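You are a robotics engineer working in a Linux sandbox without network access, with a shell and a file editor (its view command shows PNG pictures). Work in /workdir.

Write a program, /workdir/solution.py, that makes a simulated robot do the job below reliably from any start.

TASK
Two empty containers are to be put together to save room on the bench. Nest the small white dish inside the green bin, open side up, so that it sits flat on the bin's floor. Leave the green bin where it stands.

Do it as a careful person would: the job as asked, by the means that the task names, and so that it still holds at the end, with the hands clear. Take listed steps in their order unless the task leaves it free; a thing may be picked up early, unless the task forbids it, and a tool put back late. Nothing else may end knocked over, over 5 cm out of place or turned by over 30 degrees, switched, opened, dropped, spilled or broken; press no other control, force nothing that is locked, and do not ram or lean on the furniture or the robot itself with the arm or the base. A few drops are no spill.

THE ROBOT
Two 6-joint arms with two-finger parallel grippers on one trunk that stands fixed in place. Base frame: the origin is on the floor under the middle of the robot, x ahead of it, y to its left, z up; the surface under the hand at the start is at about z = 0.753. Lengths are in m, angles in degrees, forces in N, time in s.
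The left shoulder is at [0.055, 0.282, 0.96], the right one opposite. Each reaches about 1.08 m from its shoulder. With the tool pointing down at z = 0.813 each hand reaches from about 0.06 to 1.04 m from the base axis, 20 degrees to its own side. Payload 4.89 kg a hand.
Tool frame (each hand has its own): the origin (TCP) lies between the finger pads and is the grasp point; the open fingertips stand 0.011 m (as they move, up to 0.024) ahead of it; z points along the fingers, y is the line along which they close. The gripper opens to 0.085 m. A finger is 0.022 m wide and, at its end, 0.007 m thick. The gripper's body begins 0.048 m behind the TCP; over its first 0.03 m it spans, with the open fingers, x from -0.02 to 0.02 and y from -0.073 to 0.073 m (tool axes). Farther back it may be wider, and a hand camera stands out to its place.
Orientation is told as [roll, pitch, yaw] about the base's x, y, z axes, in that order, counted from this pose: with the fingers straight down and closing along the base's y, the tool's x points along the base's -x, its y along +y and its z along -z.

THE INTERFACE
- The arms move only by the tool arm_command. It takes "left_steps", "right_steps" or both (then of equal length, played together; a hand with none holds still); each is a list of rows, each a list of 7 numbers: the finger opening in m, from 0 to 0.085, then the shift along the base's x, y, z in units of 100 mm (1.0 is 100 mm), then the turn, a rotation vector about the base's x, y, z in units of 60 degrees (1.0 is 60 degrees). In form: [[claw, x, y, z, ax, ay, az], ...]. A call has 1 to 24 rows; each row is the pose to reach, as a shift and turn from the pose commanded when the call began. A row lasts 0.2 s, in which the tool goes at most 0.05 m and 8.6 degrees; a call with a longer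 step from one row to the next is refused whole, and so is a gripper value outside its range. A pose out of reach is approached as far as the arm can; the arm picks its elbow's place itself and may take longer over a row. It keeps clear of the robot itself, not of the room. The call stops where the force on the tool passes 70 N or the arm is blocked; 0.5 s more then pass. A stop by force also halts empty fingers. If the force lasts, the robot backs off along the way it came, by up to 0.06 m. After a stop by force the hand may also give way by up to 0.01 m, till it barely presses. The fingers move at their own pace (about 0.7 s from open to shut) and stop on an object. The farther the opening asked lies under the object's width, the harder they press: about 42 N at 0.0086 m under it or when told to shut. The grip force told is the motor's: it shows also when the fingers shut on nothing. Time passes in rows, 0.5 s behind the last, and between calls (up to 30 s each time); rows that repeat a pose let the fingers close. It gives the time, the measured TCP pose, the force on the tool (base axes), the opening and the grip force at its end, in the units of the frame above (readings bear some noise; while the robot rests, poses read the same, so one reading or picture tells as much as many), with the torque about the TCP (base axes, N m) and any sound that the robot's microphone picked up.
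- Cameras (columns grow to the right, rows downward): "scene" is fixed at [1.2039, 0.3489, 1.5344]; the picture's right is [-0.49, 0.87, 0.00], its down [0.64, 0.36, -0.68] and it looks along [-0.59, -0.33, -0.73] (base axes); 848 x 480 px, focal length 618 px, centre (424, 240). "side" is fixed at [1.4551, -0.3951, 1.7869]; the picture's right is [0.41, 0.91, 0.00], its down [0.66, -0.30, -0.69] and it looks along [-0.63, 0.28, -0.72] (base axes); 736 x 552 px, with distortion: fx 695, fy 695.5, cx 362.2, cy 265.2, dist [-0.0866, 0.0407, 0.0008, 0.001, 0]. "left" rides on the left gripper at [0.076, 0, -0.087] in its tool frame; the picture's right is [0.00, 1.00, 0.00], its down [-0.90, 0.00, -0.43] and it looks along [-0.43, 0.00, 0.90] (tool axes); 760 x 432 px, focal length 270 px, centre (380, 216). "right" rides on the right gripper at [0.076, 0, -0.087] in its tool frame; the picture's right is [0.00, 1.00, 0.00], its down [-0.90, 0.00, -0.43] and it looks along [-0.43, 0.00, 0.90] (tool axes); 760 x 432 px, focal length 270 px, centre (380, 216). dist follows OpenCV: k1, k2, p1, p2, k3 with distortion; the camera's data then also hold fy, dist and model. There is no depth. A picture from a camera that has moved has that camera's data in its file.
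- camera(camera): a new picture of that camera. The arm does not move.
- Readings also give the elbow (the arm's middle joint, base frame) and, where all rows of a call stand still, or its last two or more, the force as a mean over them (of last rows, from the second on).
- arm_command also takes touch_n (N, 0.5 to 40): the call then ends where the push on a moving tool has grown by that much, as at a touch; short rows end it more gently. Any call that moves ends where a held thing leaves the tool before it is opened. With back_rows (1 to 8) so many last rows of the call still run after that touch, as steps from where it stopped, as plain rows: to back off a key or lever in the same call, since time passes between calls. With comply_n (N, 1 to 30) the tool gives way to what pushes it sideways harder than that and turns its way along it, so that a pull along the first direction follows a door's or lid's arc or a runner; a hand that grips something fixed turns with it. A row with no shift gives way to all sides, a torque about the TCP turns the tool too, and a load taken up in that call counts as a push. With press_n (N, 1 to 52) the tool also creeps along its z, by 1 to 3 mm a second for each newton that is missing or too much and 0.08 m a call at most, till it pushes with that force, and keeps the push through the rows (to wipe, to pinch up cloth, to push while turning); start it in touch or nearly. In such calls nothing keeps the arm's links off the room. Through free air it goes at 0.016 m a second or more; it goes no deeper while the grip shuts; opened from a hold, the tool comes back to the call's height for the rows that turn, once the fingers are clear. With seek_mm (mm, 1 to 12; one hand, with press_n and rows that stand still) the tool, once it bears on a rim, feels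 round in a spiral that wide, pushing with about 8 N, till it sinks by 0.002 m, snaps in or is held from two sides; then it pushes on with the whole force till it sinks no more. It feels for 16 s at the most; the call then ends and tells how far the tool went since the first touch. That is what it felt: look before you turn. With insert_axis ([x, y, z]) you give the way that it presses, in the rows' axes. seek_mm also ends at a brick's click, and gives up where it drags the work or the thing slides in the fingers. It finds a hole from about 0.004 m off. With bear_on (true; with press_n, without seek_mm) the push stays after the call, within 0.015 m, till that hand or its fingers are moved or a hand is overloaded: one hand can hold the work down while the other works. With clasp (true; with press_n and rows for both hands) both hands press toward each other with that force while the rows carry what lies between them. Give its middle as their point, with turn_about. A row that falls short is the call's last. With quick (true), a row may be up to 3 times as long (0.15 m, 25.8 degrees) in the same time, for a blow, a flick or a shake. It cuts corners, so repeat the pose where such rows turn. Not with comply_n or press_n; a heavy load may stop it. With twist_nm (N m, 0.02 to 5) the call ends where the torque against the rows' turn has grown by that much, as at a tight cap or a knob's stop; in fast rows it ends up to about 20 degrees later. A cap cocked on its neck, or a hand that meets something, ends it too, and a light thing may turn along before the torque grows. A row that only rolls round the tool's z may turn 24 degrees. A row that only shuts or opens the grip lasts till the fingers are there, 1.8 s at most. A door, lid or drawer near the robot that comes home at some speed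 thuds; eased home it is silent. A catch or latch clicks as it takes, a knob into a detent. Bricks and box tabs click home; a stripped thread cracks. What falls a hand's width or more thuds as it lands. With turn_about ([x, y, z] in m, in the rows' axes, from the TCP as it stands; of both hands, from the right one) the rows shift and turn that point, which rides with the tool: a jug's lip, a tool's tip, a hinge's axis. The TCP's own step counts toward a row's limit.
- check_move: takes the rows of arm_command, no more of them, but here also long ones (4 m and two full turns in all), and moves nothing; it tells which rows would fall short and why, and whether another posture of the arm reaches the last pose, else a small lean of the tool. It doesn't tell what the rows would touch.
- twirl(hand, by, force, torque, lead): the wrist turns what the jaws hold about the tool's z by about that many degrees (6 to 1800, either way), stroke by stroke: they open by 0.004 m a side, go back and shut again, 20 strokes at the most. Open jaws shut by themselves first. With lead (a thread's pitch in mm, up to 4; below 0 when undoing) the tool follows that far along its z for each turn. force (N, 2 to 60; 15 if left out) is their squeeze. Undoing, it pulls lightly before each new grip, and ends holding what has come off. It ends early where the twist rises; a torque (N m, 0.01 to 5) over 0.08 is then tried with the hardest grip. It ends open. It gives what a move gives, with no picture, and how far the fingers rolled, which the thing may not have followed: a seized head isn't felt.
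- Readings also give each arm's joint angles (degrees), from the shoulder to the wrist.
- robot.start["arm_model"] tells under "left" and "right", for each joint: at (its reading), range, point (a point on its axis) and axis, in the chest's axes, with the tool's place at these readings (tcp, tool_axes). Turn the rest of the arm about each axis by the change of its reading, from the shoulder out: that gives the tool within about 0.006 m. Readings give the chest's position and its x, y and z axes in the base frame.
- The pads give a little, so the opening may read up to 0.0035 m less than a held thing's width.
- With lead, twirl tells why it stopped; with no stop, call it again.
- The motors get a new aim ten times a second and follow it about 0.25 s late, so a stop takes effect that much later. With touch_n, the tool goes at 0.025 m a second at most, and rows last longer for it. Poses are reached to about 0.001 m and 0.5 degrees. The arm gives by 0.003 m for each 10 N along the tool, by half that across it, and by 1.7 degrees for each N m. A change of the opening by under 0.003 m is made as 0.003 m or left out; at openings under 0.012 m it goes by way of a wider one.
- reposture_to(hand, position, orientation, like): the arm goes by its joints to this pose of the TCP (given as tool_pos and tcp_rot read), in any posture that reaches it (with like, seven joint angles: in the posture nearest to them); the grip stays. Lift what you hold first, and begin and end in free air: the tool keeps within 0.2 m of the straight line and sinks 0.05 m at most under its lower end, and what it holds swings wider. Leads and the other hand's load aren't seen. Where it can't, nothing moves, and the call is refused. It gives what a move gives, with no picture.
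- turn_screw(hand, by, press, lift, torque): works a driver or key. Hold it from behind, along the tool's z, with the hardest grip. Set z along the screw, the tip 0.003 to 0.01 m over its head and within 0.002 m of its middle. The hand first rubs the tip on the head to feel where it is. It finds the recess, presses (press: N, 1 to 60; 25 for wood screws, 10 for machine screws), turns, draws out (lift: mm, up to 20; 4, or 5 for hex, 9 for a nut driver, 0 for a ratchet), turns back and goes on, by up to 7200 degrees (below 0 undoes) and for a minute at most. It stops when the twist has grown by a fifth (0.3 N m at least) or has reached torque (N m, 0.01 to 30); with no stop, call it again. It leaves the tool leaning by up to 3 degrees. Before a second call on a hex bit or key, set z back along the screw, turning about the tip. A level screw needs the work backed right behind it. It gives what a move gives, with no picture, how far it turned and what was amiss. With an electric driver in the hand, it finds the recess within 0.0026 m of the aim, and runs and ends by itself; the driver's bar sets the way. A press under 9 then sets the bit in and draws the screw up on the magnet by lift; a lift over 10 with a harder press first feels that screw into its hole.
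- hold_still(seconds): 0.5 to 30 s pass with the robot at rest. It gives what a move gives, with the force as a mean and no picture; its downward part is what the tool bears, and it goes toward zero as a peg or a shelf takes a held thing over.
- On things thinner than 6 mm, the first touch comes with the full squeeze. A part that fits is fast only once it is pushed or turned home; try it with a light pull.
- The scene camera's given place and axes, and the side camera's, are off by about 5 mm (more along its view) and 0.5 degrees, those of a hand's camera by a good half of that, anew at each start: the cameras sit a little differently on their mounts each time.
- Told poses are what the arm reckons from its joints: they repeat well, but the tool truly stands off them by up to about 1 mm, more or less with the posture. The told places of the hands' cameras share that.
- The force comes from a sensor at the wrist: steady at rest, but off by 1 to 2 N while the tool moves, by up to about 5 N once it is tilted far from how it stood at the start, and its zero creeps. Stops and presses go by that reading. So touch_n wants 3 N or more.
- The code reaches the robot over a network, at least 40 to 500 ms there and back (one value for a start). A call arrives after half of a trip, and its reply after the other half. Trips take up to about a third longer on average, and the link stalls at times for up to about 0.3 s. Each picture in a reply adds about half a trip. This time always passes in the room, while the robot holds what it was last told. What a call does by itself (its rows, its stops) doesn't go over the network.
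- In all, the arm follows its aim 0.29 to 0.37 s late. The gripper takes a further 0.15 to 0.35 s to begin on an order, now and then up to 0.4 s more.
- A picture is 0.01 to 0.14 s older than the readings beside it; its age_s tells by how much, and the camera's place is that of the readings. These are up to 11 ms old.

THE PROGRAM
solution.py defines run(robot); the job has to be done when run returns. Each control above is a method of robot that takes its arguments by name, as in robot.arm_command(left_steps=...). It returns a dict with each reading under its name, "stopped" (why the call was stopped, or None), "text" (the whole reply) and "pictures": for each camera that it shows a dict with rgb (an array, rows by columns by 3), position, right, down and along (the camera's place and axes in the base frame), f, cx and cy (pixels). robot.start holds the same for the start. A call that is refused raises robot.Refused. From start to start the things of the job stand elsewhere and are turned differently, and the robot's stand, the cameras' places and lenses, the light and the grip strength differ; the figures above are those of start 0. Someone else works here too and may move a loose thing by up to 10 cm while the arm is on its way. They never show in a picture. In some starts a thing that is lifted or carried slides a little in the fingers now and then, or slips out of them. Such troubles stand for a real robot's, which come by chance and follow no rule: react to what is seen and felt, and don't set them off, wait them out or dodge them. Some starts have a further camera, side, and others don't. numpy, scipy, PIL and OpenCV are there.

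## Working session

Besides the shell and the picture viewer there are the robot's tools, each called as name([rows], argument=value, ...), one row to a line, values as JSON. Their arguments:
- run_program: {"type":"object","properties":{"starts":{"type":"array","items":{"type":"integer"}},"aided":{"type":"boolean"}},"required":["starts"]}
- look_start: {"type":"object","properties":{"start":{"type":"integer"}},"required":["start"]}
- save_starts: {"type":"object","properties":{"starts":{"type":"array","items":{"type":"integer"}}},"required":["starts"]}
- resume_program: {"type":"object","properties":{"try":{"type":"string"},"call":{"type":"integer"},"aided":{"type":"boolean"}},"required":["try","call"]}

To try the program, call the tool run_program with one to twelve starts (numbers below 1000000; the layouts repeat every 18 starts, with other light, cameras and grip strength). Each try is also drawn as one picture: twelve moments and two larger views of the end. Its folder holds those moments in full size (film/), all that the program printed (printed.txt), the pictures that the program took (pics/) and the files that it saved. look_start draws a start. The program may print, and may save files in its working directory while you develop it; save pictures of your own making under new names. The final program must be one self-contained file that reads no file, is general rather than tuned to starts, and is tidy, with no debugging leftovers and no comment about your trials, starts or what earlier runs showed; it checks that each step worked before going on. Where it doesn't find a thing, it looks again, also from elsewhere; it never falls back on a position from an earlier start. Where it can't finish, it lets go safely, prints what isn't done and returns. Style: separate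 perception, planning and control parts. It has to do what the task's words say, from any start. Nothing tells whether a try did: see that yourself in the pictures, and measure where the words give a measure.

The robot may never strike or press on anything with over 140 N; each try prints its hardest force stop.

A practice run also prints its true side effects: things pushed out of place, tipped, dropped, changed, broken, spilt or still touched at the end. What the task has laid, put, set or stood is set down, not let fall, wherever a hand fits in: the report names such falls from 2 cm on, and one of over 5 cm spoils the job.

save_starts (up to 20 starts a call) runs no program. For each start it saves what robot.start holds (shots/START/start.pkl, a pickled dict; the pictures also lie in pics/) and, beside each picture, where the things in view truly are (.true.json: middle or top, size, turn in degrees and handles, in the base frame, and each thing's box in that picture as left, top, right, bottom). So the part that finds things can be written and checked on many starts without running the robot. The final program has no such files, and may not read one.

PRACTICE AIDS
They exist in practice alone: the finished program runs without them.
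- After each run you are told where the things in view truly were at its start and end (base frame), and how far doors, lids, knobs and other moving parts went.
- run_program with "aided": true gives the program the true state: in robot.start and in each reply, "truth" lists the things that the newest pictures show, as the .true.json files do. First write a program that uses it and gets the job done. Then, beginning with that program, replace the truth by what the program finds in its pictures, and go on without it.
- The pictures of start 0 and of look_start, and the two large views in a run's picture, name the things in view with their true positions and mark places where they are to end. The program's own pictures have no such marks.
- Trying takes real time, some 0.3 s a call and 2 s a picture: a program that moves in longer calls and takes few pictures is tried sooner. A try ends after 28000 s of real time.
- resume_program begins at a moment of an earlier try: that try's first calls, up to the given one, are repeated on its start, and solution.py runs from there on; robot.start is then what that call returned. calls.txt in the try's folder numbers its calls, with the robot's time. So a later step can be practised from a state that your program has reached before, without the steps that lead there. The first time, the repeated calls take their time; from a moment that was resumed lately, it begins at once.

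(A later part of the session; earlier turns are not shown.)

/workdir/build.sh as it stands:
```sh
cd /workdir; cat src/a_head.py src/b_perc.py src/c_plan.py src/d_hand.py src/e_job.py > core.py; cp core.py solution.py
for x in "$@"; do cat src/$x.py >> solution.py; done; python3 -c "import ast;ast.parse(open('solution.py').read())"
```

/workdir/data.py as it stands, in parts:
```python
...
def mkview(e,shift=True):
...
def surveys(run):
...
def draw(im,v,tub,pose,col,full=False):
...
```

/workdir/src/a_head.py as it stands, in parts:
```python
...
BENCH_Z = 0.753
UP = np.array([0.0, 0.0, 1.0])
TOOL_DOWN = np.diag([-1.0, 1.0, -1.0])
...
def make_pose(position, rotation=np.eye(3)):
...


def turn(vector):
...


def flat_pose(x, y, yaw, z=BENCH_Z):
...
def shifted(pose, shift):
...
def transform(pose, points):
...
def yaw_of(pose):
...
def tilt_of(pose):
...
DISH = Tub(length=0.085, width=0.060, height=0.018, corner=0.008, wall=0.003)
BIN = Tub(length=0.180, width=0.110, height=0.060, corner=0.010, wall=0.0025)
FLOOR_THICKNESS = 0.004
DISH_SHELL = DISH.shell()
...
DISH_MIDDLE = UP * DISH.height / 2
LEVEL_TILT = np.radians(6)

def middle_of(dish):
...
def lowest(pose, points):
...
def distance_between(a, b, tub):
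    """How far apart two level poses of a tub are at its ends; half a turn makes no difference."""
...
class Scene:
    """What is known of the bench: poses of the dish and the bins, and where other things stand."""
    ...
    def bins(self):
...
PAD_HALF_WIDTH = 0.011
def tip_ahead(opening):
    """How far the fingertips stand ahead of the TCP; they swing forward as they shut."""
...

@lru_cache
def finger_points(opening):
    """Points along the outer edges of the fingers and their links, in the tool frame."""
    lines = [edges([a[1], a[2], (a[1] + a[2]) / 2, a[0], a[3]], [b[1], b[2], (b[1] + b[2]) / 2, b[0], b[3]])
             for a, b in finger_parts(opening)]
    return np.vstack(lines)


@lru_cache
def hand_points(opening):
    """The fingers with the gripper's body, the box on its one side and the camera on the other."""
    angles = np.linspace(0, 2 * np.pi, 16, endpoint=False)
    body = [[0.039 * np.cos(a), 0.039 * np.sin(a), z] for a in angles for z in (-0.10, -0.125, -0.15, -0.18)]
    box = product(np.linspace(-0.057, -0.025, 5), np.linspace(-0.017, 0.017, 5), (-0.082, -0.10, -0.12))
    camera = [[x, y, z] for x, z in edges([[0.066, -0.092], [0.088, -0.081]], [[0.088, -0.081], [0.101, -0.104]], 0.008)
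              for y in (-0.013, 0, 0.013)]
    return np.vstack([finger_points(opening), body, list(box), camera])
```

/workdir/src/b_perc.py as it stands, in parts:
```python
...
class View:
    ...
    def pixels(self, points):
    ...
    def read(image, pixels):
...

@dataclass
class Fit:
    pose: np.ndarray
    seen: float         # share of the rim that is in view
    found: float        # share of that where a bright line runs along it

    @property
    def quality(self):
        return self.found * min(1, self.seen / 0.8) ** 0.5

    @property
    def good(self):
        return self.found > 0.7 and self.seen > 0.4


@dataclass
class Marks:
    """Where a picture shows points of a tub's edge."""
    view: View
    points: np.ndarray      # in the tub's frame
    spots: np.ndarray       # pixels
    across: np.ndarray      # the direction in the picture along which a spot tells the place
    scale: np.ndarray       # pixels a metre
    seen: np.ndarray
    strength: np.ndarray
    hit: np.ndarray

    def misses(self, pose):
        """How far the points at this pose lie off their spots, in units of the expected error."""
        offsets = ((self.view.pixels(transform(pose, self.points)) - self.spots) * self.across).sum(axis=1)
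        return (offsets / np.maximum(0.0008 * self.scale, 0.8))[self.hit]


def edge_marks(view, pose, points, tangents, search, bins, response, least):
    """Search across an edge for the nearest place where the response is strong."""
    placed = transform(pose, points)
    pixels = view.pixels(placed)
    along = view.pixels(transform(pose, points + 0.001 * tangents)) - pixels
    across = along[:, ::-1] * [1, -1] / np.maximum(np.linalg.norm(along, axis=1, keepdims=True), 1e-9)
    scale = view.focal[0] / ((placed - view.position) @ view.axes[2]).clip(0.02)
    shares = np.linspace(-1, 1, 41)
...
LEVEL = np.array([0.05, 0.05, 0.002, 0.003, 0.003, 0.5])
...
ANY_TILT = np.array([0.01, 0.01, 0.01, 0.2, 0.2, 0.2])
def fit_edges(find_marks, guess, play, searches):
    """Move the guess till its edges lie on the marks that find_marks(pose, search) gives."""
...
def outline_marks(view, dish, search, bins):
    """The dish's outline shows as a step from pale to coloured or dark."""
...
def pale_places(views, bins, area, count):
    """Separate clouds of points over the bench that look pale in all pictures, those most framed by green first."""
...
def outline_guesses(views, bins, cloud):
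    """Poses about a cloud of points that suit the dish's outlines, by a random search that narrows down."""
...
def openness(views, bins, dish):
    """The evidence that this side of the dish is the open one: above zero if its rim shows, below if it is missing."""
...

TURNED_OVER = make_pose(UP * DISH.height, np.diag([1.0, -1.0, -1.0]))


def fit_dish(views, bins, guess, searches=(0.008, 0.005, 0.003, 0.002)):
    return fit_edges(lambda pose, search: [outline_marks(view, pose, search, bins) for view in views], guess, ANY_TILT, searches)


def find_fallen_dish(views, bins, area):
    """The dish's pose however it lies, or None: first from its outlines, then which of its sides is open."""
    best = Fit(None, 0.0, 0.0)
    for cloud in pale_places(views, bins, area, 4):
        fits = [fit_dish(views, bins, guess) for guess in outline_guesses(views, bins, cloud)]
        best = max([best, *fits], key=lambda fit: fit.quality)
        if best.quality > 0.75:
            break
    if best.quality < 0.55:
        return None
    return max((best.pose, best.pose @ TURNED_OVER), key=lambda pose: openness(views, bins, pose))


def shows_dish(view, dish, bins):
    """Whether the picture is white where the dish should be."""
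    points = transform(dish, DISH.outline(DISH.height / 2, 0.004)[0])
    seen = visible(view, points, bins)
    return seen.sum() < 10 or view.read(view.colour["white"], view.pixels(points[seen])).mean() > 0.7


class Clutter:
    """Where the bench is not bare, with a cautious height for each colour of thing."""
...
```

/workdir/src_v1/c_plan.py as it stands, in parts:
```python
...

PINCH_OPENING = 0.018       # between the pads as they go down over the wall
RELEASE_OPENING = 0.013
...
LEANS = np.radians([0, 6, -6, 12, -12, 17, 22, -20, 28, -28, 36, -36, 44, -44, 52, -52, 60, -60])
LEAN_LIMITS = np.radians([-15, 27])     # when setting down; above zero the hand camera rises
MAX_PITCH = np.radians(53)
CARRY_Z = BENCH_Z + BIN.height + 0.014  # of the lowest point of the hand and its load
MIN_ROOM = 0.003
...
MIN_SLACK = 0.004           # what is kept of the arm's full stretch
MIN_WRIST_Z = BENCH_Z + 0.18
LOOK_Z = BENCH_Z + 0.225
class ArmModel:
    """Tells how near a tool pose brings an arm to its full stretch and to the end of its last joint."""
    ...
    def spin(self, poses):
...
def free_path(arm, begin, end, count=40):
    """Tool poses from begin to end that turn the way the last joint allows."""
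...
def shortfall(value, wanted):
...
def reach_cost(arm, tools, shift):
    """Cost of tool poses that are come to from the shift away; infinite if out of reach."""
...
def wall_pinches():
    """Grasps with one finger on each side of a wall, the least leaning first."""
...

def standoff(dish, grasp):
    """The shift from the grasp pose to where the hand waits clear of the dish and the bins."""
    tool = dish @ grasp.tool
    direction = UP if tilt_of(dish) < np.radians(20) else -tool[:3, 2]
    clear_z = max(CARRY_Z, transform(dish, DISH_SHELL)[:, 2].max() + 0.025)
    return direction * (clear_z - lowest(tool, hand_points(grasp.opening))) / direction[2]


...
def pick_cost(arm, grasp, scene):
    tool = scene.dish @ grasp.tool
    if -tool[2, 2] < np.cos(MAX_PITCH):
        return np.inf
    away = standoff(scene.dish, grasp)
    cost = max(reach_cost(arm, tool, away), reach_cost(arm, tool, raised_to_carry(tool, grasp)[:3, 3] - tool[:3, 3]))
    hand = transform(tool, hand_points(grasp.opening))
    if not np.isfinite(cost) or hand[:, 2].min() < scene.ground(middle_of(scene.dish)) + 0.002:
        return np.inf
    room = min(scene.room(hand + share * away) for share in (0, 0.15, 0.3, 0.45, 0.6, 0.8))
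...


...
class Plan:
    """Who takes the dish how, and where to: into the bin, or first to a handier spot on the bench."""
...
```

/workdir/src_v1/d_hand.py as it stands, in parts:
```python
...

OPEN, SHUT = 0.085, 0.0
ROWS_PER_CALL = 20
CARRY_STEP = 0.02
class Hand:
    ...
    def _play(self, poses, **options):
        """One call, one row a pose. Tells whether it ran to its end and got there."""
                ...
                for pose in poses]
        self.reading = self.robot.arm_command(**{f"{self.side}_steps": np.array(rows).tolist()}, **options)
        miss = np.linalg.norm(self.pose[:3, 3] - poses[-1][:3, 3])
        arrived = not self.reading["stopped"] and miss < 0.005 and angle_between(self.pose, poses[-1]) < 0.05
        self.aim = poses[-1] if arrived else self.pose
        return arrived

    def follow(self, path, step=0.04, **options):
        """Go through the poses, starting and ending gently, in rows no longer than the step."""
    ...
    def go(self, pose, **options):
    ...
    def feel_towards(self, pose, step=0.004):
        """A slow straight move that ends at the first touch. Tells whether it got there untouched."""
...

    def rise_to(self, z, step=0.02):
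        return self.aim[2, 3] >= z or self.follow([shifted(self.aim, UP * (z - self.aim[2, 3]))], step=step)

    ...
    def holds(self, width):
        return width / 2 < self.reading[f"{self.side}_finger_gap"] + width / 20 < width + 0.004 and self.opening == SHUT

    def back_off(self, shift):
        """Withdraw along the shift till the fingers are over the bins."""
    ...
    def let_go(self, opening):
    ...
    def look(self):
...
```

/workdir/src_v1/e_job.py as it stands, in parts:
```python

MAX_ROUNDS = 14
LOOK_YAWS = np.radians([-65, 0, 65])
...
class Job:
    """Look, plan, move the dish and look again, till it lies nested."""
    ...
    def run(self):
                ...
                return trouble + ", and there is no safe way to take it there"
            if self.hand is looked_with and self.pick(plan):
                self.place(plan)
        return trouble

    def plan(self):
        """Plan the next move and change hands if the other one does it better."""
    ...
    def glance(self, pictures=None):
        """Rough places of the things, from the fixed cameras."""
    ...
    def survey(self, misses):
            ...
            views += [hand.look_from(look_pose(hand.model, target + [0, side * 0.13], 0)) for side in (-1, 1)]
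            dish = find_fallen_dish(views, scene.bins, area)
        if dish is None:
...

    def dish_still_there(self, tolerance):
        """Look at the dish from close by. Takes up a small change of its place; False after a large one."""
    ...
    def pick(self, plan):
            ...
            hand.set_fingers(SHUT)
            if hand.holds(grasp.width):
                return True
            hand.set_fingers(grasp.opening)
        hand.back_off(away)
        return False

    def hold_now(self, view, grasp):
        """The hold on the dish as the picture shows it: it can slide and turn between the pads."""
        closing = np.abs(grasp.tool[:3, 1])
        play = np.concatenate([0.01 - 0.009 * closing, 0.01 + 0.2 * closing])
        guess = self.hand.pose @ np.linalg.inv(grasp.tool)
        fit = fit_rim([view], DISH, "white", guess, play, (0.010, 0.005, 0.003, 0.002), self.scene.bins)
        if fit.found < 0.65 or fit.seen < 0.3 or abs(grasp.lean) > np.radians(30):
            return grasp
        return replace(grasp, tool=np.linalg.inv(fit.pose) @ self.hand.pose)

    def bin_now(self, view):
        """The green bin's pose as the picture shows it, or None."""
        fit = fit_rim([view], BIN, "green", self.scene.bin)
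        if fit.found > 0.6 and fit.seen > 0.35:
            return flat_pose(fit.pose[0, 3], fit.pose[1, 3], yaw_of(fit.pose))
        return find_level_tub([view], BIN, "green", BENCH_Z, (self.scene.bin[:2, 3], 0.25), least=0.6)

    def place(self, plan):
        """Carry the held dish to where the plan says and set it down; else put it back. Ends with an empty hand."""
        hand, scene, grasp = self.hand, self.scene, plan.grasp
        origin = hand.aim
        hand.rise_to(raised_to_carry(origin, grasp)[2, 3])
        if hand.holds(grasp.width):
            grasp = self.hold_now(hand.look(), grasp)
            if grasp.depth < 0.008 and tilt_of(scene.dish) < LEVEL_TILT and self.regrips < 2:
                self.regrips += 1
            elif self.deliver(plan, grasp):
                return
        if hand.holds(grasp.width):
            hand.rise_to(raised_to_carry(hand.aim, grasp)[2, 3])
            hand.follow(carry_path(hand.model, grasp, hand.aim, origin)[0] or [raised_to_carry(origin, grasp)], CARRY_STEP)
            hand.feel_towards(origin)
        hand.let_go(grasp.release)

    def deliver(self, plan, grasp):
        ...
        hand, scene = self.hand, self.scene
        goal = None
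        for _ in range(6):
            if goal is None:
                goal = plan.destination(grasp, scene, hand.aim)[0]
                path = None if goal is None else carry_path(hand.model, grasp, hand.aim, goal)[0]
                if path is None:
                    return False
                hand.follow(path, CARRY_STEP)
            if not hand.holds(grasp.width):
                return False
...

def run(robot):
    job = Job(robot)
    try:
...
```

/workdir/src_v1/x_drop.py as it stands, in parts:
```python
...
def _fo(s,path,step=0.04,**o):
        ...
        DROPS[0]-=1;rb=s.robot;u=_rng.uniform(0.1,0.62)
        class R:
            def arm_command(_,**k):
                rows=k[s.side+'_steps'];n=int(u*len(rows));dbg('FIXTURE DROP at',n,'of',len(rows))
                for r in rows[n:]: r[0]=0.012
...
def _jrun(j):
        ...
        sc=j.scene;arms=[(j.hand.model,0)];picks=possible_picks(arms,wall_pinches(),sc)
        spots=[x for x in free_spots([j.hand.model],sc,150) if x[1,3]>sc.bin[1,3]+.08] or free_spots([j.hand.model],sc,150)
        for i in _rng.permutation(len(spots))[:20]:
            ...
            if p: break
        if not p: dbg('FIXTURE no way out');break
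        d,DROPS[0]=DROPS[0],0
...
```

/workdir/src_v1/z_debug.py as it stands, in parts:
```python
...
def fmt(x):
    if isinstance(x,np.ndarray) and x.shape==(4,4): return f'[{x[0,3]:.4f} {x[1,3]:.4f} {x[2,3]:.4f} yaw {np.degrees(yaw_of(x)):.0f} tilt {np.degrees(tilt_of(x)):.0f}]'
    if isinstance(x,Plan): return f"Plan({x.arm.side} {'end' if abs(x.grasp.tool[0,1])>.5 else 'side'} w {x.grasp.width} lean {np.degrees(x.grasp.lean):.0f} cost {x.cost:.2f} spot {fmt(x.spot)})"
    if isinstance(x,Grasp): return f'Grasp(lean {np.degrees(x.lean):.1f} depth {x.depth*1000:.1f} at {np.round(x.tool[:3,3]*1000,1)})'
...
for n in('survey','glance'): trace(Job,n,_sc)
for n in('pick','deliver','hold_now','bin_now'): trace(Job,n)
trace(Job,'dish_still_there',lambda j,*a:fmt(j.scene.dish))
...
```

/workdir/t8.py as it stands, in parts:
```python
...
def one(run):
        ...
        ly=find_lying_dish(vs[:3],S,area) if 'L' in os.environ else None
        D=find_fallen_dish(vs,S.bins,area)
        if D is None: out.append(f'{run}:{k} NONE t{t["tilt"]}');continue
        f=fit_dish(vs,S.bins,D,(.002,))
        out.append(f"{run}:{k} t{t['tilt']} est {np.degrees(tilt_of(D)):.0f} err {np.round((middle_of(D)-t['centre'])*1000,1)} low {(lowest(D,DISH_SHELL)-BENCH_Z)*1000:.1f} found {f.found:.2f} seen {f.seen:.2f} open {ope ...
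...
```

```bash
cd /workdir; python3 - <<'E'
s=open('src/c_plan.py').read()
s=s.replace('''LEAN_LIMITS = np.radians([-15, 27])     # when setting down; above zero the hand camera rises
MAX_PITCH = np.radians(53)
''','''MAX_PITCH = np.radians(53)  # of the tool from straight down, when it takes the dish
MAX_LAYING_PITCH = np.radians(62)
# Tilts at which the dish may meet the ground: from any of them it settles open side up.
SEAT_TILTS = np.radians([0, 8, 16, 24])
LAY_TILTS = np.radians([0, 15, 30, 45, 60, 74])
STAYS_OVER = np.radians([180])
''').replace("MIN_WRIST_Z = BENCH_Z + 0.18","MIN_WRIST_Z = BENCH_Z + 0.17")
s=s.replace("PINCH_OPENING = 0.018 ","OPEN, SHUT = 0.085, 0.0\nPINCH_OPENING = 0.018 ")
a=s.index('@dataclass\nclass Grasp');b=s.index('@lru_cache\ndef wall_pinches')
s=s[:a]+'''@dataclass
class Grasp:
    """A hold on the dish: the tool's pose in the dish's frame and the finger openings that go with it."""
    tool: np.ndarray
    cost: float = 0.0
    opening: float = PINCH_OPENING
    release: float = RELEASE_OPENING
    width: float = DISH.wall

    @property
    def lean(self):
        return np.pi - tilt_of(self.tool)

    @property
    def depth(self):
        """How far the fingertips reach down the dish's wall."""
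        return DISH.height - lowest(self.tool, finger_points(self.width))

    def load(self):
        """Points of the hand and the dish, in the tool frame."""
        return np.vstack([hand_points(self.release), transform(np.linalg.inv(self.tool), DISH_SHELL)])

    def touchdown(self, tilt):
        """The dish's pose as it meets the ground, against its pose at rest: tilted so that the tool leans less."""
        if tilt > np.pi / 2:
            return TURNED_OVER
        axis = np.cross(self.tool[:3, 2], -UP)
        pose = make_pose(np.zeros(3), turn(tilt * axis / max(np.linalg.norm(axis), 1e-9)))
        points = transform(pose, DISH_SHELL)
        foot = np.argmin(points[:, 2])
        return shifted(pose, DISH_SHELL[foot] - points[foot])

    def ways_down(self, tilts):
        """The tilts that keep the hand off the ground, each with the tool's pose against the dish's pose at rest."""
        tools = [(tilt, self.touchdown(tilt) @ self.tool) for tilt in tilts if tilt <= self.lean or tilt > np.pi / 2]
        return [(tilt, tool) for tilt, tool in tools
                if np.pi - tilt_of(tool) < MAX_LAYING_PITCH and lowest(tool, hand_points(self.width)) > 0.002]


def same_hold(a, b, tool):
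    """Whether the dish hangs alike from the tool in both holds, apart from a slide straight down."""
    moved = transform(tool @ np.linalg.inv(b.tool), DISH_SHELL) - transform(tool @ np.linalg.inv(a.tool), DISH_SHELL)
    return np.abs(moved[:, :2]).max() < 0.004 and np.ptp(moved[:, 2]) < 0.005


'''+s[b:]
a=s.index('def standoff')
s=s[:a]+'''@lru_cache
def spanning_grasps():
    """Grasps across the dish's width, near one end, for a dish that stands on end or lies upside down."""
    pads = np.array([[x, 0, tip_ahead(DISH.width)] for x in (-PAD_HALF_WIDTH, PAD_HALF_WIDTH)])
    grasps = []
    for lean, end, flip in product(np.radians([65, 90, 112, 135, 157, 180]), (1, -1), (0, np.pi)):
        rotation = turn([0, end * lean, 0]) @ TOOL_DOWN @ turn(UP * flip)
        z = min(DISH.height / 2, DISH.height - 0.003 - (pads @ rotation[2]).max())
        grasps.append(Grasp(make_pose([end * 0.022, 0, z], rotation), 0.0, 0.078, OPEN, DISH.width))
    return grasps


def standoff(dish, tool, opening):
    """The shift from a tool pose at the dish to where the hand waits clear of the dish and the bins."""
    direction = UP if abs(dish[2, 2]) > np.cos(np.radians(20)) else -tool[:3, 2]
    clear_z = max(CARRY_Z, transform(dish, DISH_SHELL)[:, 2].max() + 0.025)
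    return direction * (clear_z - lowest(tool, hand_points(opening))) / direction[2]


def raised_to_carry(tool, grasp):
    return shifted(tool, UP * (CARRY_Z - lowest(tool, grasp.load())))


def crowding(scene, points, away):
    """Cost of how near the points come to things on their way in from the shift away; infinite if too near."""
    room = min(scene.room(points + share * away) for share in (0, 0.15, 0.3, 0.45, 0.6, 0.8))
    if room < MIN_ROOM or points[:, 2].min() < scene.ground(middle_of(scene.dish)) + 0.002:
        return np.inf
    clutter = 0 if scene.clutter is None else 1.5 * shortfall(scene.clutter.room(points), 0.008)
    return 3 * shortfall(room, 0.018) + clutter


def pick_cost(arm, grasp, scene):
    tool = scene.dish @ grasp.tool
    if np.pi - tilt_of(tool) > MAX_PITCH:
        return np.inf
    away = standoff(scene.dish, tool, grasp.opening)
    cost = max(reach_cost(arm, tool, away), reach_cost(arm, tool, raised_to_carry(tool, grasp)[:3, 3] - tool[:3, 3]))
    if np.isfinite(cost):
        cost += grasp.cost + crowding(scene, transform(tool, hand_points(grasp.opening)), away)
    return float(cost)


def carry_path(arm, grasp, begin, end):
    """Tool poses that carry the dish just over the bins, bowed towards the arm's base as far as the reach needs."""
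    straight = np.array(free_path(arm, begin, end))
    straight[:, 2, 3] = CARRY_Z - (straight[:, 2, :3] @ grasp.load().T).min(axis=1)
    inward = (arm.base - begin[:3, 3]) * [1, 1, 0]
    bulge = np.sin(np.linspace(0, np.pi, len(straight)))[:, None] * inward / np.linalg.norm(inward)
    for bow in np.arange(0, 0.13, 0.015):
        path = straight.copy()
        path[:, :3, 3] += bow * bulge
        slack = arm.slack(path)
        if slack.min() >= min(MIN_SLACK, slack[0], slack[-1]):
            return list(path), bow
    return None, np.inf


SEATS = np.array([flat_pose(u, v, np.radians(quarter + skew), FLOOR_THICKNESS)
                  for u in np.linspace(-0.05, 0.05, 21) for v in np.linspace(-0.015, 0.015, 7)
                  for quarter in (0, 90, 180, 270) for skew in (-10, 0, 10)])


def delivery_costs(arm, tools, coming_from):
    return reach_cost(arm, tools, UP * (CARRY_Z - BENCH_Z)) + 0.12 * np.abs(arm.spin(tools) - arm.spin(coming_from))


def best_seat(arm, grasp, scene, coming_from):
    """The tool's best pose for setting the dish on the bin's floor with this hold on it, and its cost."""
    best, bound = None, np.inf
    for tilt, tool in grasp.ways_down(SEAT_TILTS):
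        if 8 * tilt < bound:
            load = np.vstack([transform(tool, grasp.load()), DISH_SHELL])
            low = load[load[:, 2] < BIN.height + MIN_ROOM]
            outline = low[cv2.convexHull(low[:, :2].astype(np.float32), returnPoints=False)[:, 0]]
            room = -BIN.distance(outline @ SEATS[:, :3, :3].transpose(0, 2, 1) + SEATS[:, None, :3, 3]).max(axis=1) - BIN.wall
            tools = scene.bin @ SEATS @ tool
            costs = np.where(room >= 0.005, 4 * shortfall(room, 0.022) + 8 * tilt + delivery_costs(arm, tools, coming_from), np.inf)
            if costs.min() < bound:
                best, bound = tools[np.argmin(costs)], costs.min()
    return best, bound


@dataclass
class Spots:
    """Poses in which the dish may be laid on the bench, with a cost for each and the tilts to lay it at."""
    rests: np.ndarray
    costs: np.ndarray
    tilts: np.ndarray

    def best(self, arm, grasp, scene, coming_from):
        """The tool's best pose for laying the dish down with this hold on it, and its cost."""
        best, bound, load = None, np.inf, grasp.load()
        for tilt, tool in grasp.ways_down(self.tilts):
            tools = self.rests @ tool
            costs = self.costs + 2 * np.sin(tilt) + delivery_costs(arm, tools, coming_from)
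            for i in np.argsort(costs):
                if costs[i] >= bound:
                    break
                points = transform(tools[i], load)
                room = min(scene.room(points), scene.clutter.room(points))
                if room >= 0.005 and costs[i] + 3 * shortfall(room, 0.018) < bound:
                    best, bound = tools[i], costs[i] + 3 * shortfall(room, 0.018)
        return best, bound


def free_spots(arms, scene, count=120):
    """Bare places near the dish from which the arm that serves the bin takes it with ease."""
    server = max(arms, key=lambda arm: arm.slack(make_pose(scene.bin[:3, 3], TOOL_DOWN)))
    steps = np.arange(-0.24, 0.241, 0.02)
    rests, costs = [], []
    for dx, dy in product(steps, steps):
        place = np.array([scene.dish[0, 3] + dx, scene.dish[1, 3] + dy, BENCH_Z])
        slack = server.slack(make_pose(place + UP * 0.1, TOOL_DOWN))
        if slack < -0.06 or scene.ground(place) > BENCH_Z or scene.clutter.room(place[None]) < DISH.width / 2:
            continue
        for yaw in yaw_of(scene.bin) + np.radians([0, 45, 90, 135]):
            points = transform(flat_pose(*place[:2], yaw), DISH_SHELL)
            room = min(scene.room(points), scene.clutter.room(points))
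            if room > 0.012:
                rests += [flat_pose(*place[:2], yaw + half) for half in (0, np.pi)]
                costs += [4 * np.hypot(dx, dy) + 2 * shortfall(room, 0.04) + 2 * shortfall(slack + 0.06, 0.08)] * 2
    order = np.argsort(costs)[:2 * count]
    return Spots(np.reshape(rests, (-1, 4, 4))[order], np.array(costs)[order], LAY_TILTS)


@dataclass
class Carry:
    """Who takes the dish how, and where to: into the bin, or first to one of the spots on the bench."""
    arm: ArmModel
    grasp: Grasp
    cost: float
    spots: Spots = None

    def destination(self, grasp, scene, coming_from):
        """The tool's pose for setting the dish down with the hold that it has now, and its cost."""
        choose = best_seat if self.spots is None else self.spots.best
        return choose(self.arm, grasp, scene, coming_from)


def possible_picks(arm_costs, grasps, scene):
    picks = [Carry(arm, grasp, extra + pick_cost(arm, grasp, scene)) for (arm, extra), grasp in product(arm_costs, grasps)]
    return sorted((pick for pick in picks if np.isfinite(pick.cost)), key=lambda pick: pick.cost)


def best_carry(picks, scene, spots=None, bound=np.inf):
    """The cheapest way to take the dish to the bin, or to one of the spots; None if none is under the bound."""
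    best = None
    for pick in picks[:60]:
        if pick.cost + (0 if spots is None else spots.costs.min(initial=np.inf)) >= bound:
            break
        carry = replace(pick, spots=spots)
        tool = scene.dish @ carry.grasp.tool
        goal, cost = carry.destination(carry.grasp, scene, tool)
        carry.cost += cost
        if carry.cost < bound:
            carry.cost += 8 * carry_path(carry.arm, carry.grasp, tool, goal)[1]
        if carry.cost < bound:
            best, bound = carry, carry.cost
    return best


@dataclass
class Stroke:
    """The shut fingers come down to a pose and move level: pressing on the dish's top, or pushing its side."""
    arm: ArmModel
    tool: np.ndarray
    shift: np.ndarray
    pressing: bool
    cost: float


def best_stroke(arm_costs, scene, target, shift, pressing):
    """The best way to bring the fingertips to the target and move them by the shift, or None."""
    forward = shift / np.linalg.norm(shift)
    yaws = np.arctan2(forward[1], forward[0]) + np.radians([0, 90, 180, 270])
    strokes = []
    for (arm, extra), yaw, lean in product(arm_costs, yaws, np.radians([0, 12, -12, 24, -24, 36, -36])):
        rotation = turn(UP * yaw) @ TOOL_DOWN @ turn([0, lean, 0])
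        points = hand_points(SHUT) @ rotation.T
        tip = points[points[:, 2] < points[:, 2].min() + (0.001 if pressing else 0.012)]
        anchor = np.array([*tip[:, :2].mean(axis=0), tip[:, 2].min()])
        anchor += 0 if pressing else forward * ((tip - anchor) @ forward).max()
        tool = make_pose(target - anchor, rotation)
        rise = UP * (CARRY_Z + 0.01 - min(target[2], CARRY_Z))
        cost = extra + abs(lean) + sum(reach_cost(arm, pose, rise) + crowding(scene, points + pose[:3, 3], rise)
                                       for pose in (tool, shifted(tool, shift))) / 2
        strokes += [Stroke(arm, tool, shift, pressing, float(cost))] if np.isfinite(cost) else []
    return min(strokes, key=lambda stroke: stroke.cost, default=None)


def plan_tipping(arm_costs, scene):
    """Tip a standing dish onto its underside by drawing its top edge that way, if there is room."""
    tilt = tilt_of(scene.dish)
    if not np.radians(72) < tilt < np.radians(165):
        return None
    points = transform(scene.dish, DISH_SHELL)
    height = np.ptp(points[:, 2])
    foot, top = points[points[:, 2] < points[:, 2].min() + 0.01], points[points[:, 2] > points[:, 2].max() - 0.004]
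    forward = -scene.dish[:3, 2] * [1, 1, 0] / np.sin(tilt)
    swept = np.vstack([foot + forward * share * height for share in np.linspace(0.1, 1, 19)])
    if scene.room(swept[:len(swept) * 2 // 3]) < 0.002 or scene.clutter.room(swept) < 0.002:
        return None
    target = np.array([*top[:, :2].mean(axis=0), top[:, 2].max()])
    return best_stroke(arm_costs, scene, target, forward * height * (0.55 - np.cos(tilt)), True)


def plan_shove(arm_costs, scene):
    """Push an upside-down dish to where the fingers can span it."""
    best = None
    for (axis, size), sign, distance in product(((1, DISH.width), (0, DISH.length)), (1, -1), (0.025, 0.045, 0.07, 0.1)):
        forward = sign * scene.dish[:3, axis] * [1, 1, 0]
        there = replace(scene, dish=shifted(scene.dish, forward * distance))
        points = transform(there.dish, DISH_SHELL)
        if scene.clutter.room(points) < 0.004 or min(scene.room(points - forward * distance * t) for t in np.arange(0, 0.7, 0.1)) < 0.001:
            continue
        picks = possible_picks(arm_costs, spanning_grasps(), there)
        target = middle_of(scene.dish) - forward * (size / 2 + 0.004) - UP * 0.001
        stroke = best_stroke(arm_costs, scene, target, forward * (distance + 0.004), False) if picks else None
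        if stroke is not None:
            stroke.cost += picks[0].cost + 5 * distance
            best = stroke if best is None or stroke.cost < best.cost else best
    return best


DETOUR_COST = 2.5


def make_plan(arm_costs, scene):
    """The best next move of the dish, or None. Each arm comes with a cost for using it."""
    pinches = possible_picks(arm_costs, wall_pinches(), scene)
    direct = best_carry(pinches, scene)
    if scene.clutter is None or (direct and direct.cost < pinches[0].cost + DETOUR_COST / 2):
        return direct
    tipping = plan_tipping(arm_costs, scene)
    if tipping:
        return tipping
    spots = free_spots([arm for arm, _ in arm_costs], scene)
    spans = possible_picks(arm_costs, spanning_grasps(), scene) if tilt_of(scene.dish) > np.radians(60) else []
    picks = sorted(pinches + spans, key=lambda pick: pick.cost)
    detour = best_carry(picks, scene, spots, direct.cost - DETOUR_COST if direct else np.inf)
    if detour or direct or tilt_of(scene.dish) < np.radians(150):
        return detour or direct
    return best_carry(spans, scene, replace(spots, tilts=STAYS_OVER)) or plan_shove(arm_costs, scene)
'''
open('src/c_plan.py','w').write(s)

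s=open('src/b_perc.py').read()
s=s.replace('''TURNED_OVER = make_pose(UP * DISH.height, np.diag([1.0, -1.0, -1.0]))


''','')
s=s.replace('''def fit_dish(views, bins, guess, searches=(0.008, 0.005, 0.003, 0.002)):
    return fit_edges(lambda pose, search: [outline_marks(view, pose, search, bins) for view in views], guess, ANY_TILT, searches)
''','''def fit_outline(views, bins, guess, play=ANY_TILT):
    return fit_edges(lambda pose, search: [outline_marks(view, pose, search, bins) for view in views],
                     guess, play, (0.008, 0.005, 0.003, 0.002))
''')
a=s.index('def find_fallen_dish');b=s.index('def shows_dish')
s=s[:a]+'''def find_fallen_dish(views, scene, area):
    """The dish's pose however it lies, or None: first from its outlines, then which of its sides is open."""
    best = Fit(None, 0.0, 0.0)
    for cloud in pale_places(views, scene.bins, area, 4):
        fits = [fit_outline(views, scene.bins, guess) for guess in outline_guesses(views, scene.bins, cloud)]
        best = max([best, *fits], key=lambda fit: fit.quality)
        if best.quality > 0.75:
            break
    if best.quality < 0.55:
        return None
    pose = max((best.pose, best.pose @ TURNED_OVER), key=lambda side: openness(views, scene.bins, side))
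    middle = middle_of(pose)
    if abs(pose[2, 2]) > 0.9 and middle[2] < scene.ground(middle) + DISH.height:
        flat = flat_pose(*middle[:2], yaw_of(pose), scene.ground(middle)) @ (np.eye(4) if pose[2, 2] > 0 else TURNED_OVER)
        fit = fit_outline(views, scene.bins, flat, LEVEL * [1, 1, 0.1, 0.1, 0.1, 1])
        if fit.quality > best.quality - 0.06:
            return fit.pose
    return pose


'''+s[b:]
s=s.replace('''    """Whether the picture is white where the dish should be."""''','''    """Whether the picture is pale where the dish should be."""''').replace('view.read(view.colour["white"], view.pixels(points[seen])).mean() > 0.7','view.read(view.pale, view.pixels(points[seen])).mean() > 0.7')
open('src/b_perc.py','w').write(s)
s=open('src/a_head.py').read()
s=s.replace("LEVEL_TILT =","TURNED_OVER = make_pose(UP * DISH.height, np.diag([1.0, -1.0, -1.0]))\nLEVEL_TILT =")
open('src/a_head.py','w').write(s)

s=open('src/d_hand.py').read()
s=s.replace("OPEN, SHUT = 0.085, 0.0\n","")
s=s.replace('''        self.reading = self.robot.arm_command(**{f"{self.side}_steps": np.array(rows).tolist()}, **options)
''','''        try:
            self.reading = self.robot.arm_command(**{f"{self.side}_steps": np.array(rows).tolist()}, **options)
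        except self.robot.Refused:
            return False
''')
s=s.replace('''        self.aim = poses[-1] if arrived else self.pose''','''        self.aim = poses[-1] if arrived and "press_n" not in options else self.pose''')
s=s.replace('''        return width / 2 < self.reading[f"{self.side}_finger_gap"] + width / 20 < width + 0.004 and self.opening == SHUT''','''        return self.opening == SHUT and width / 2 < self.reading[f"{self.side}_finger_gap"] < width + 0.004''')
s=s.replace('''    def rise_to(''','''    def draw(self, shift):
        """Move level while pressing lightly down."""
        steps = int(np.linalg.norm(shift) / 0.005) + 1
        self._play([shifted(self.aim, shift * t) for t in np.linspace(0, 1, steps + 1)], press_n=5.0, insert_axis=[0, 0, -1])

    def rise_to(''')
open('src/d_hand.py','w').write(s)

s=open('src/e_job.py').read()
s=s.replace("MAX_ROUNDS = 14","MAX_ROUNDS = 24")
s=s.replace('''            if self.hand is looked_with and self.pick(plan):
                self.place(plan)
''','''            if self.hand is not looked_with:
                continue
            if isinstance(plan, Stroke):
                self.stroke(plan)
            elif self.pick(plan):
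                self.place(plan)
''')
s=s.replace("dish = find_fallen_dish(views, scene.bins, area)","dish = find_fallen_dish(views, scene, area)")
s=s.replace("away = standoff(scene.dish, grasp)","away = standoff(scene.dish, scene.dish @ grasp.tool, grasp.opening)")
s=s.replace('''    def hold_now(''','''    def stroke(self, plan):
        """Tip or push the dish with the shut fingers; the next look tells what came of it."""
        hand = self.hand
        hand.opening = SHUT
        clear_z = max(CARRY_Z, transform(self.scene.dish, DISH_SHELL)[:, 2].max() + 0.015)
        above = shifted(plan.tool, UP * (clear_z - lowest(plan.tool, hand_points(SHUT))))
        if hand.go(above) and self.dish_still_there(0.009):
            if not plan.pressing:
                if hand.feel_towards(plan.tool):
                    hand.feel_towards(shifted(plan.tool, plan.shift))
            elif not hand.feel_towards(shifted(plan.tool, -UP * 0.008)):
                hand.draw(plan.shift)
        hand.back_off(UP)

    def hold_now(''')
s=s.replace('''        closing = np.abs(grasp.tool[:3, 1])
''','''        if grasp.lean > np.radians(45):
            return grasp
        closing = np.abs(grasp.tool[:3, 1])
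''').replace(" or abs(grasp.lean) > np.radians(30):",":")
a=s.index('        if hand.holds(grasp.width):\n            hand.rise_to(raised_to_carry(hand.aim');b=s.index('def run(robot)')
s=s[:a]+'''        if hand.holds(grasp.width):
            hand.rise_to(raised_to_carry(hand.aim, grasp)[2, 3])
            hand.follow(carry_path(hand.model, grasp, hand.aim, origin)[0] or [raised_to_carry(origin, grasp)], CARRY_STEP)
        if hand.holds(grasp.width):
            self.lower(grasp)
        hand.let_go(grasp.release)

    def lower(self, grasp):
        """Go straight down till the held dish touches. Tells whether that was on the ground."""
        hand = self.hand
        ground = self.scene.ground(middle_of(hand.aim @ np.linalg.inv(grasp.tool)))
        hand.feel_towards(shifted(hand.aim, UP * (ground - 0.004 - lowest(hand.aim, grasp.load()))))
        return lowest(hand.pose, grasp.load()) < ground + 0.012

    def deliver(self, plan, grasp):
        """Tells whether the dish was set down where it should go."""
        hand, scene = self.hand, self.scene
        goal = None
        for _ in range(6):
            if goal is None:
                goal = plan.destination(grasp, scene, hand.aim)[0]
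                path = None if goal is None else carry_path(hand.model, grasp, hand.aim, goal)[0]
                if path is None:
                    return False
                arrived = hand.follow(path, CARRY_STEP)
            if not hand.holds(grasp.width):
                return False
            view = hand.look()
            held = self.hold_now(view, grasp)
            bin_pose = self.bin_now(view) if plan.spots is None else scene.bin
            if bin_pose is None:
                self.glance()
            else:
                steady = distance_between(bin_pose, scene.bin, BIN) < 0.004 and same_hold(held, grasp, goal)
                scene.bin, grasp = bin_pose, held
                if arrived and steady:
                    landed = self.lower(grasp)
                    if not hand.holds(grasp.width):
                        return False
                    if landed:
                        hand.let_go(grasp.release)
                        return True
                    hand.rise_to(raised_to_carry(hand.aim, grasp)[2, 3])
            goal = None
        return False


def run(robot):
    trouble = Job(robot).run()
    print(f"Not done: {trouble}." if trouble else "Done: the white dish lies flat in the green bin, open side up.")
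'''
s=s.replace('''        goal = None
        for _ in range(6):
            if goal is None:
                goal = plan.destination(grasp, scene, hand.aim)[0]
                path = None if goal is None else carry_path(hand.model, grasp, hand.aim, goal)[0]
                if path is None:
                    return False
                arrived = hand.follow(path, CARRY_STEP)
''','''        for _ in range(6):
            goal = plan.destination(grasp, scene, hand.aim)[0]
            path = None if goal is None else carry_path(hand.model, grasp, hand.aim, goal)[0]
            if path is None:
                return False
            arrived = hand.follow(path, CARRY_STEP)
''').replace('''                    hand.rise_to(raised_to_carry(hand.aim, grasp)[2, 3])
            goal = None
''','''                    hand.rise_to(raised_to_carry(hand.aim, grasp)[2, 3])
''')
open('src/e_job.py','w').write(s)
s=open('src/z_debug.py').read()
s=s.replace("if isinstance(x,Plan): return f\"Plan({x.arm.side} {'end' if abs(x.grasp.tool[0,1])>.5 else 'side'} w {x.grasp.width} lean {np.degrees(x.grasp.lean):.0f} cost {x.cost:.2f} spot {fmt(x.spot)})\"",
"""if isinstance(x,Carry): return f"Carry({x.arm.side} {'end' if abs(x.grasp.tool[0,1])>.5 else 'side'} w {x.grasp.width} lean {np.degrees(x.grasp.lean):.0f} cost {x.cost:.2f} {'to bin' if x.spots is None else 'to SPOT' if len(x.spots.tilts)>1 else 'to SPOT over'})"
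    if isinstance(x,Stroke): return f"Stroke({x.arm.side} {'press' if x.pressing else 'push'} shift {fmt(x.shift)} pitch {180-np.degrees(tilt_of(x.tool)):.0f} cost {x.cost:.2f})" """)
s=s.replace("('pick','deliver',","('pick','deliver','lower',")
s=s.replace("    class R:\n","    class R:\n        Refused=s.robot.Refused\n")
open('src/z_debug.py','w').write(s)
s=open('src/x_drop.py').read()
s=s.replace("        class R:\n","        class R:\n            Refused=rb.Refused\n")
a=s.index("        spots=[x");b=s.index("        if not p:")
s=s[:a]+"""        sp=free_spots([j.hand.model],sc,400);sp.costs=sp.costs*0+_rng.uniform(0,3,len(sp.costs))+5*(sp.rests[:,1,3]<sc.bin[1,3]+.1)
        p=best_carry(picks,sc,sp)
"""+s[b:]
open('src/x_drop.py','w').write(s)
E
sh build.sh z_debug; sed -i 's/find_fallen_dish(vs,S.bins,area)/find_fallen_dish(vs,S,area)/; s/fit_dish(vs,S.bins,D,(.002,))/fit_outline(vs,S.bins,D)/' t8.py
cat > t10.py <<'E'
from data import *
import sys,os
def desc(p,S):
    if p is None: return 'NONE'
    if isinstance(p,Stroke): return f"Stroke({p.arm.side} {'press' if p.pressing else 'push'} {np.round(p.shift,3)} pitch {180-np.degrees(tilt_of(p.tool)):.0f} cost {p.cost:.2f})"
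    T=S.dish@p.grasp.tool;g=p.destination(p.grasp,S,T)[0];d=g@np.linalg.inv(p.grasp.tool)
    return f"Carry({p.arm.side} {'end' if abs(p.grasp.tool[0,1])>.5 else 'side'} w{p.grasp.width} lean {np.degrees(p.grasp.lean):.0f} pitch {180-np.degrees(tilt_of(T)):.0f}->{180-np.degrees(tilt_of(g)):.0f} tilt {np.degrees(tilt_of(d)):.0f} {'bin' if p.spots is None else np.round(middle_of(d)[:2],2)} cost {p.cost:.2f})"
def arms_of(run):
    s=pickle.load(open(f"shots/{int(run.split('start')[1])%18}/start.pkl",'rb'));return [(ArmModel(s,k),0) for k in ('right','left')]
if __name__=='__main__':
  for run in [os.path.basename(d) for d in sorted(sum([glob.glob(f'runs/{p}_*') for p in sys.argv[1:]],[]))]:
    for k,(es,sc) in enumerate(surveys(run)):
        t=sc['truth']['screw dish']
        if len(es)<5 or sc['scene'][1] is None: continue
        S=Scene(*sc['scene']);vs=[mkview(e) for e in es];area=((S.bin[:2,3]+t['centre'][:2])/2,.36)
        S.dish=find_fallen_dish(vs,S,area);S.clutter=Clutter(vs,S,area);t0=time.process_time()
        print(run,k,'t',t['tilt'],round(np.degrees(tilt_of(S.dish))),np.round(S.dish[:2,2],1),np.round((middle_of(S.dish)-t['centre'])*1000),desc(make_plan(arms_of(run),S),S),f'{time.process_time()-t0:.1f}s')
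E
python3 tplan2.py; echo; python3 t10.py 008 009
```

```text
0 ('left', 6, 0.16, np.float64(0.0135)) 0.7s | 1 ('right', 12, 0.3, np.float64(0.0135)) 0.6s | 2 ('right', 6, 0.23, np.float64(0.0135)) 0.6s | 3 ('right', 12, 0.48, np.float64(0.0135)) 0.8s | 4 ('left', 20, 0.81, np.float64(0.0135)) 0.9s | 5 ('left', 6, 0.21, np.float64(0.0135)) 1.0s | 6 ('right', 6, 0.32, np.float64(0.0135)) 0.8s | 7 ('left', 6, 0.13, np.float64(0.0135)) 0.8s | 8 ('right', 17, 0.59, np.float64(0.0135)) 1.0s | 9 ('right', 17, 0.51, np.float64(0.0135)) 1.0s | 10 ('left', 36, 2.6, np.float64(0.0135)) 1.1s | 11 ('left', 6, 0.24, np.float64(0.0135)) 0.9s | 12 ('right', 12, 0.26, np.float64(0.0135)) 1.0s | 13 ('right', 0, 0.01, np.float64(0.0135)) 0.7s | 14 ('right', 0, 0.12, np.float64(0.0135)) 1.0s | 15 ('right', 20, 1.78, np.float64(0.0135)) 1.3s | 16 ('right', 12, 1.82, np.float64(0.0135)) 1.5s | 17 ('right', 6, 0.09, np.float64(0.0135)) 0.9s | 
008_start1 1 t 90 89 [0. 1.] [1. 1. 1.] Carry(left end w0.003 lean 36 pitch 53->36 tilt 0 [ 0.88 -0.02] cost 1.55) 0.6s
008_start5 6 t 50 51 [0.  0.8] [ 1.  2. -1.] Carry(left side w0.003 lean 0 pitch 51->0 tilt 0 bin cost 1.23) 0.9s
008_start6 1 t 21 22 [ 0.1 -0.4] [-0.  1.  4.] Carry(right side w0.003 lean 12 pitch 11->12 tilt 0 bin cost 1.45) 1.3s
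008_start7 7 t 0 2 [ 0. -0.] [-0.  1.  1.] Carry(right end w0.003 lean 12 pitch 14->12 tilt 0 bin cost 0.86) 1.2s
009_start0 6 t 44 49 [-0.1  0.7] [ 0. -1.  2.] Carry(left end w0.003 lean 6 pitch 43->6 tilt 0 bin cost 0.51) 0.6s
009_start11 2 t 63 65 [-0.   0.9] [ 0. -0.  1.] Carry(left end w0.003 lean 12 pitch 53->12 tilt 0 bin cost 0.62) 0.3s
009_start14 4 t 90 90 [-0.1  1. ] [2. 1. 0.] Carry(left end w0.003 lean 44 pitch 46->36 tilt 8 bin cost 3.55) 0.8s
009_start17 1 t 58 59 [-0.   0.9] [0. 3. 0.] Carry(left end w0.003 lean 12 pitch 47->12 tilt 0 bin cost 0.64) 0.3s
009_start2 10 t 58 58 [0.1 0.8] [ 1. -0.  0.] Carry(left end w0.003 lean 6 pitch 52->6 tilt 0 [ 0.86 -0.01] cost 0.39) 1.4s
009_start3 2 t 180 170 [-0.1 -0.1] [ 1. -1.  2.] NONE 1.0s
009_start4 4 t 59 60 [0.1 0.9] [-1.  1.  1.] Carry(left end w0.003 lean 12 pitch 48->12 tilt 0 bin cost 0.28) 0.3s
009_start5 6 t 90 89 [0.3 0.9] [0. 1. 0.] Carry(left end w0.003 lean 44 pitch 45->28 tilt 16 bin cost 3.89) 1.2s
009_start6 1 t 65 64 [0.2 0.9] [0. 1. 1.] Carry(left end w0.003 lean 28 pitch 36->28 tilt 0 bin cost 2.40) 1.1s
009_start7 2 t 90 90 [-0.1  1. ] [0. 1. 0.] Carry(left end w0.003 lean 44 pitch 46->36 tilt 8 bin cost 3.84) 0.9s
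009_start8 4 t 63 63 [0.  0.9] [ 0.  0. -1.] Carry(left side w0.003 lean 12 pitch 51->12 tilt 0 [0.83 0.04] cost 0.94) 1.2s
009_start9 2 t 63 63 [0.2 0.9] [ 0.  1. -2.] NONE 0.3s
```

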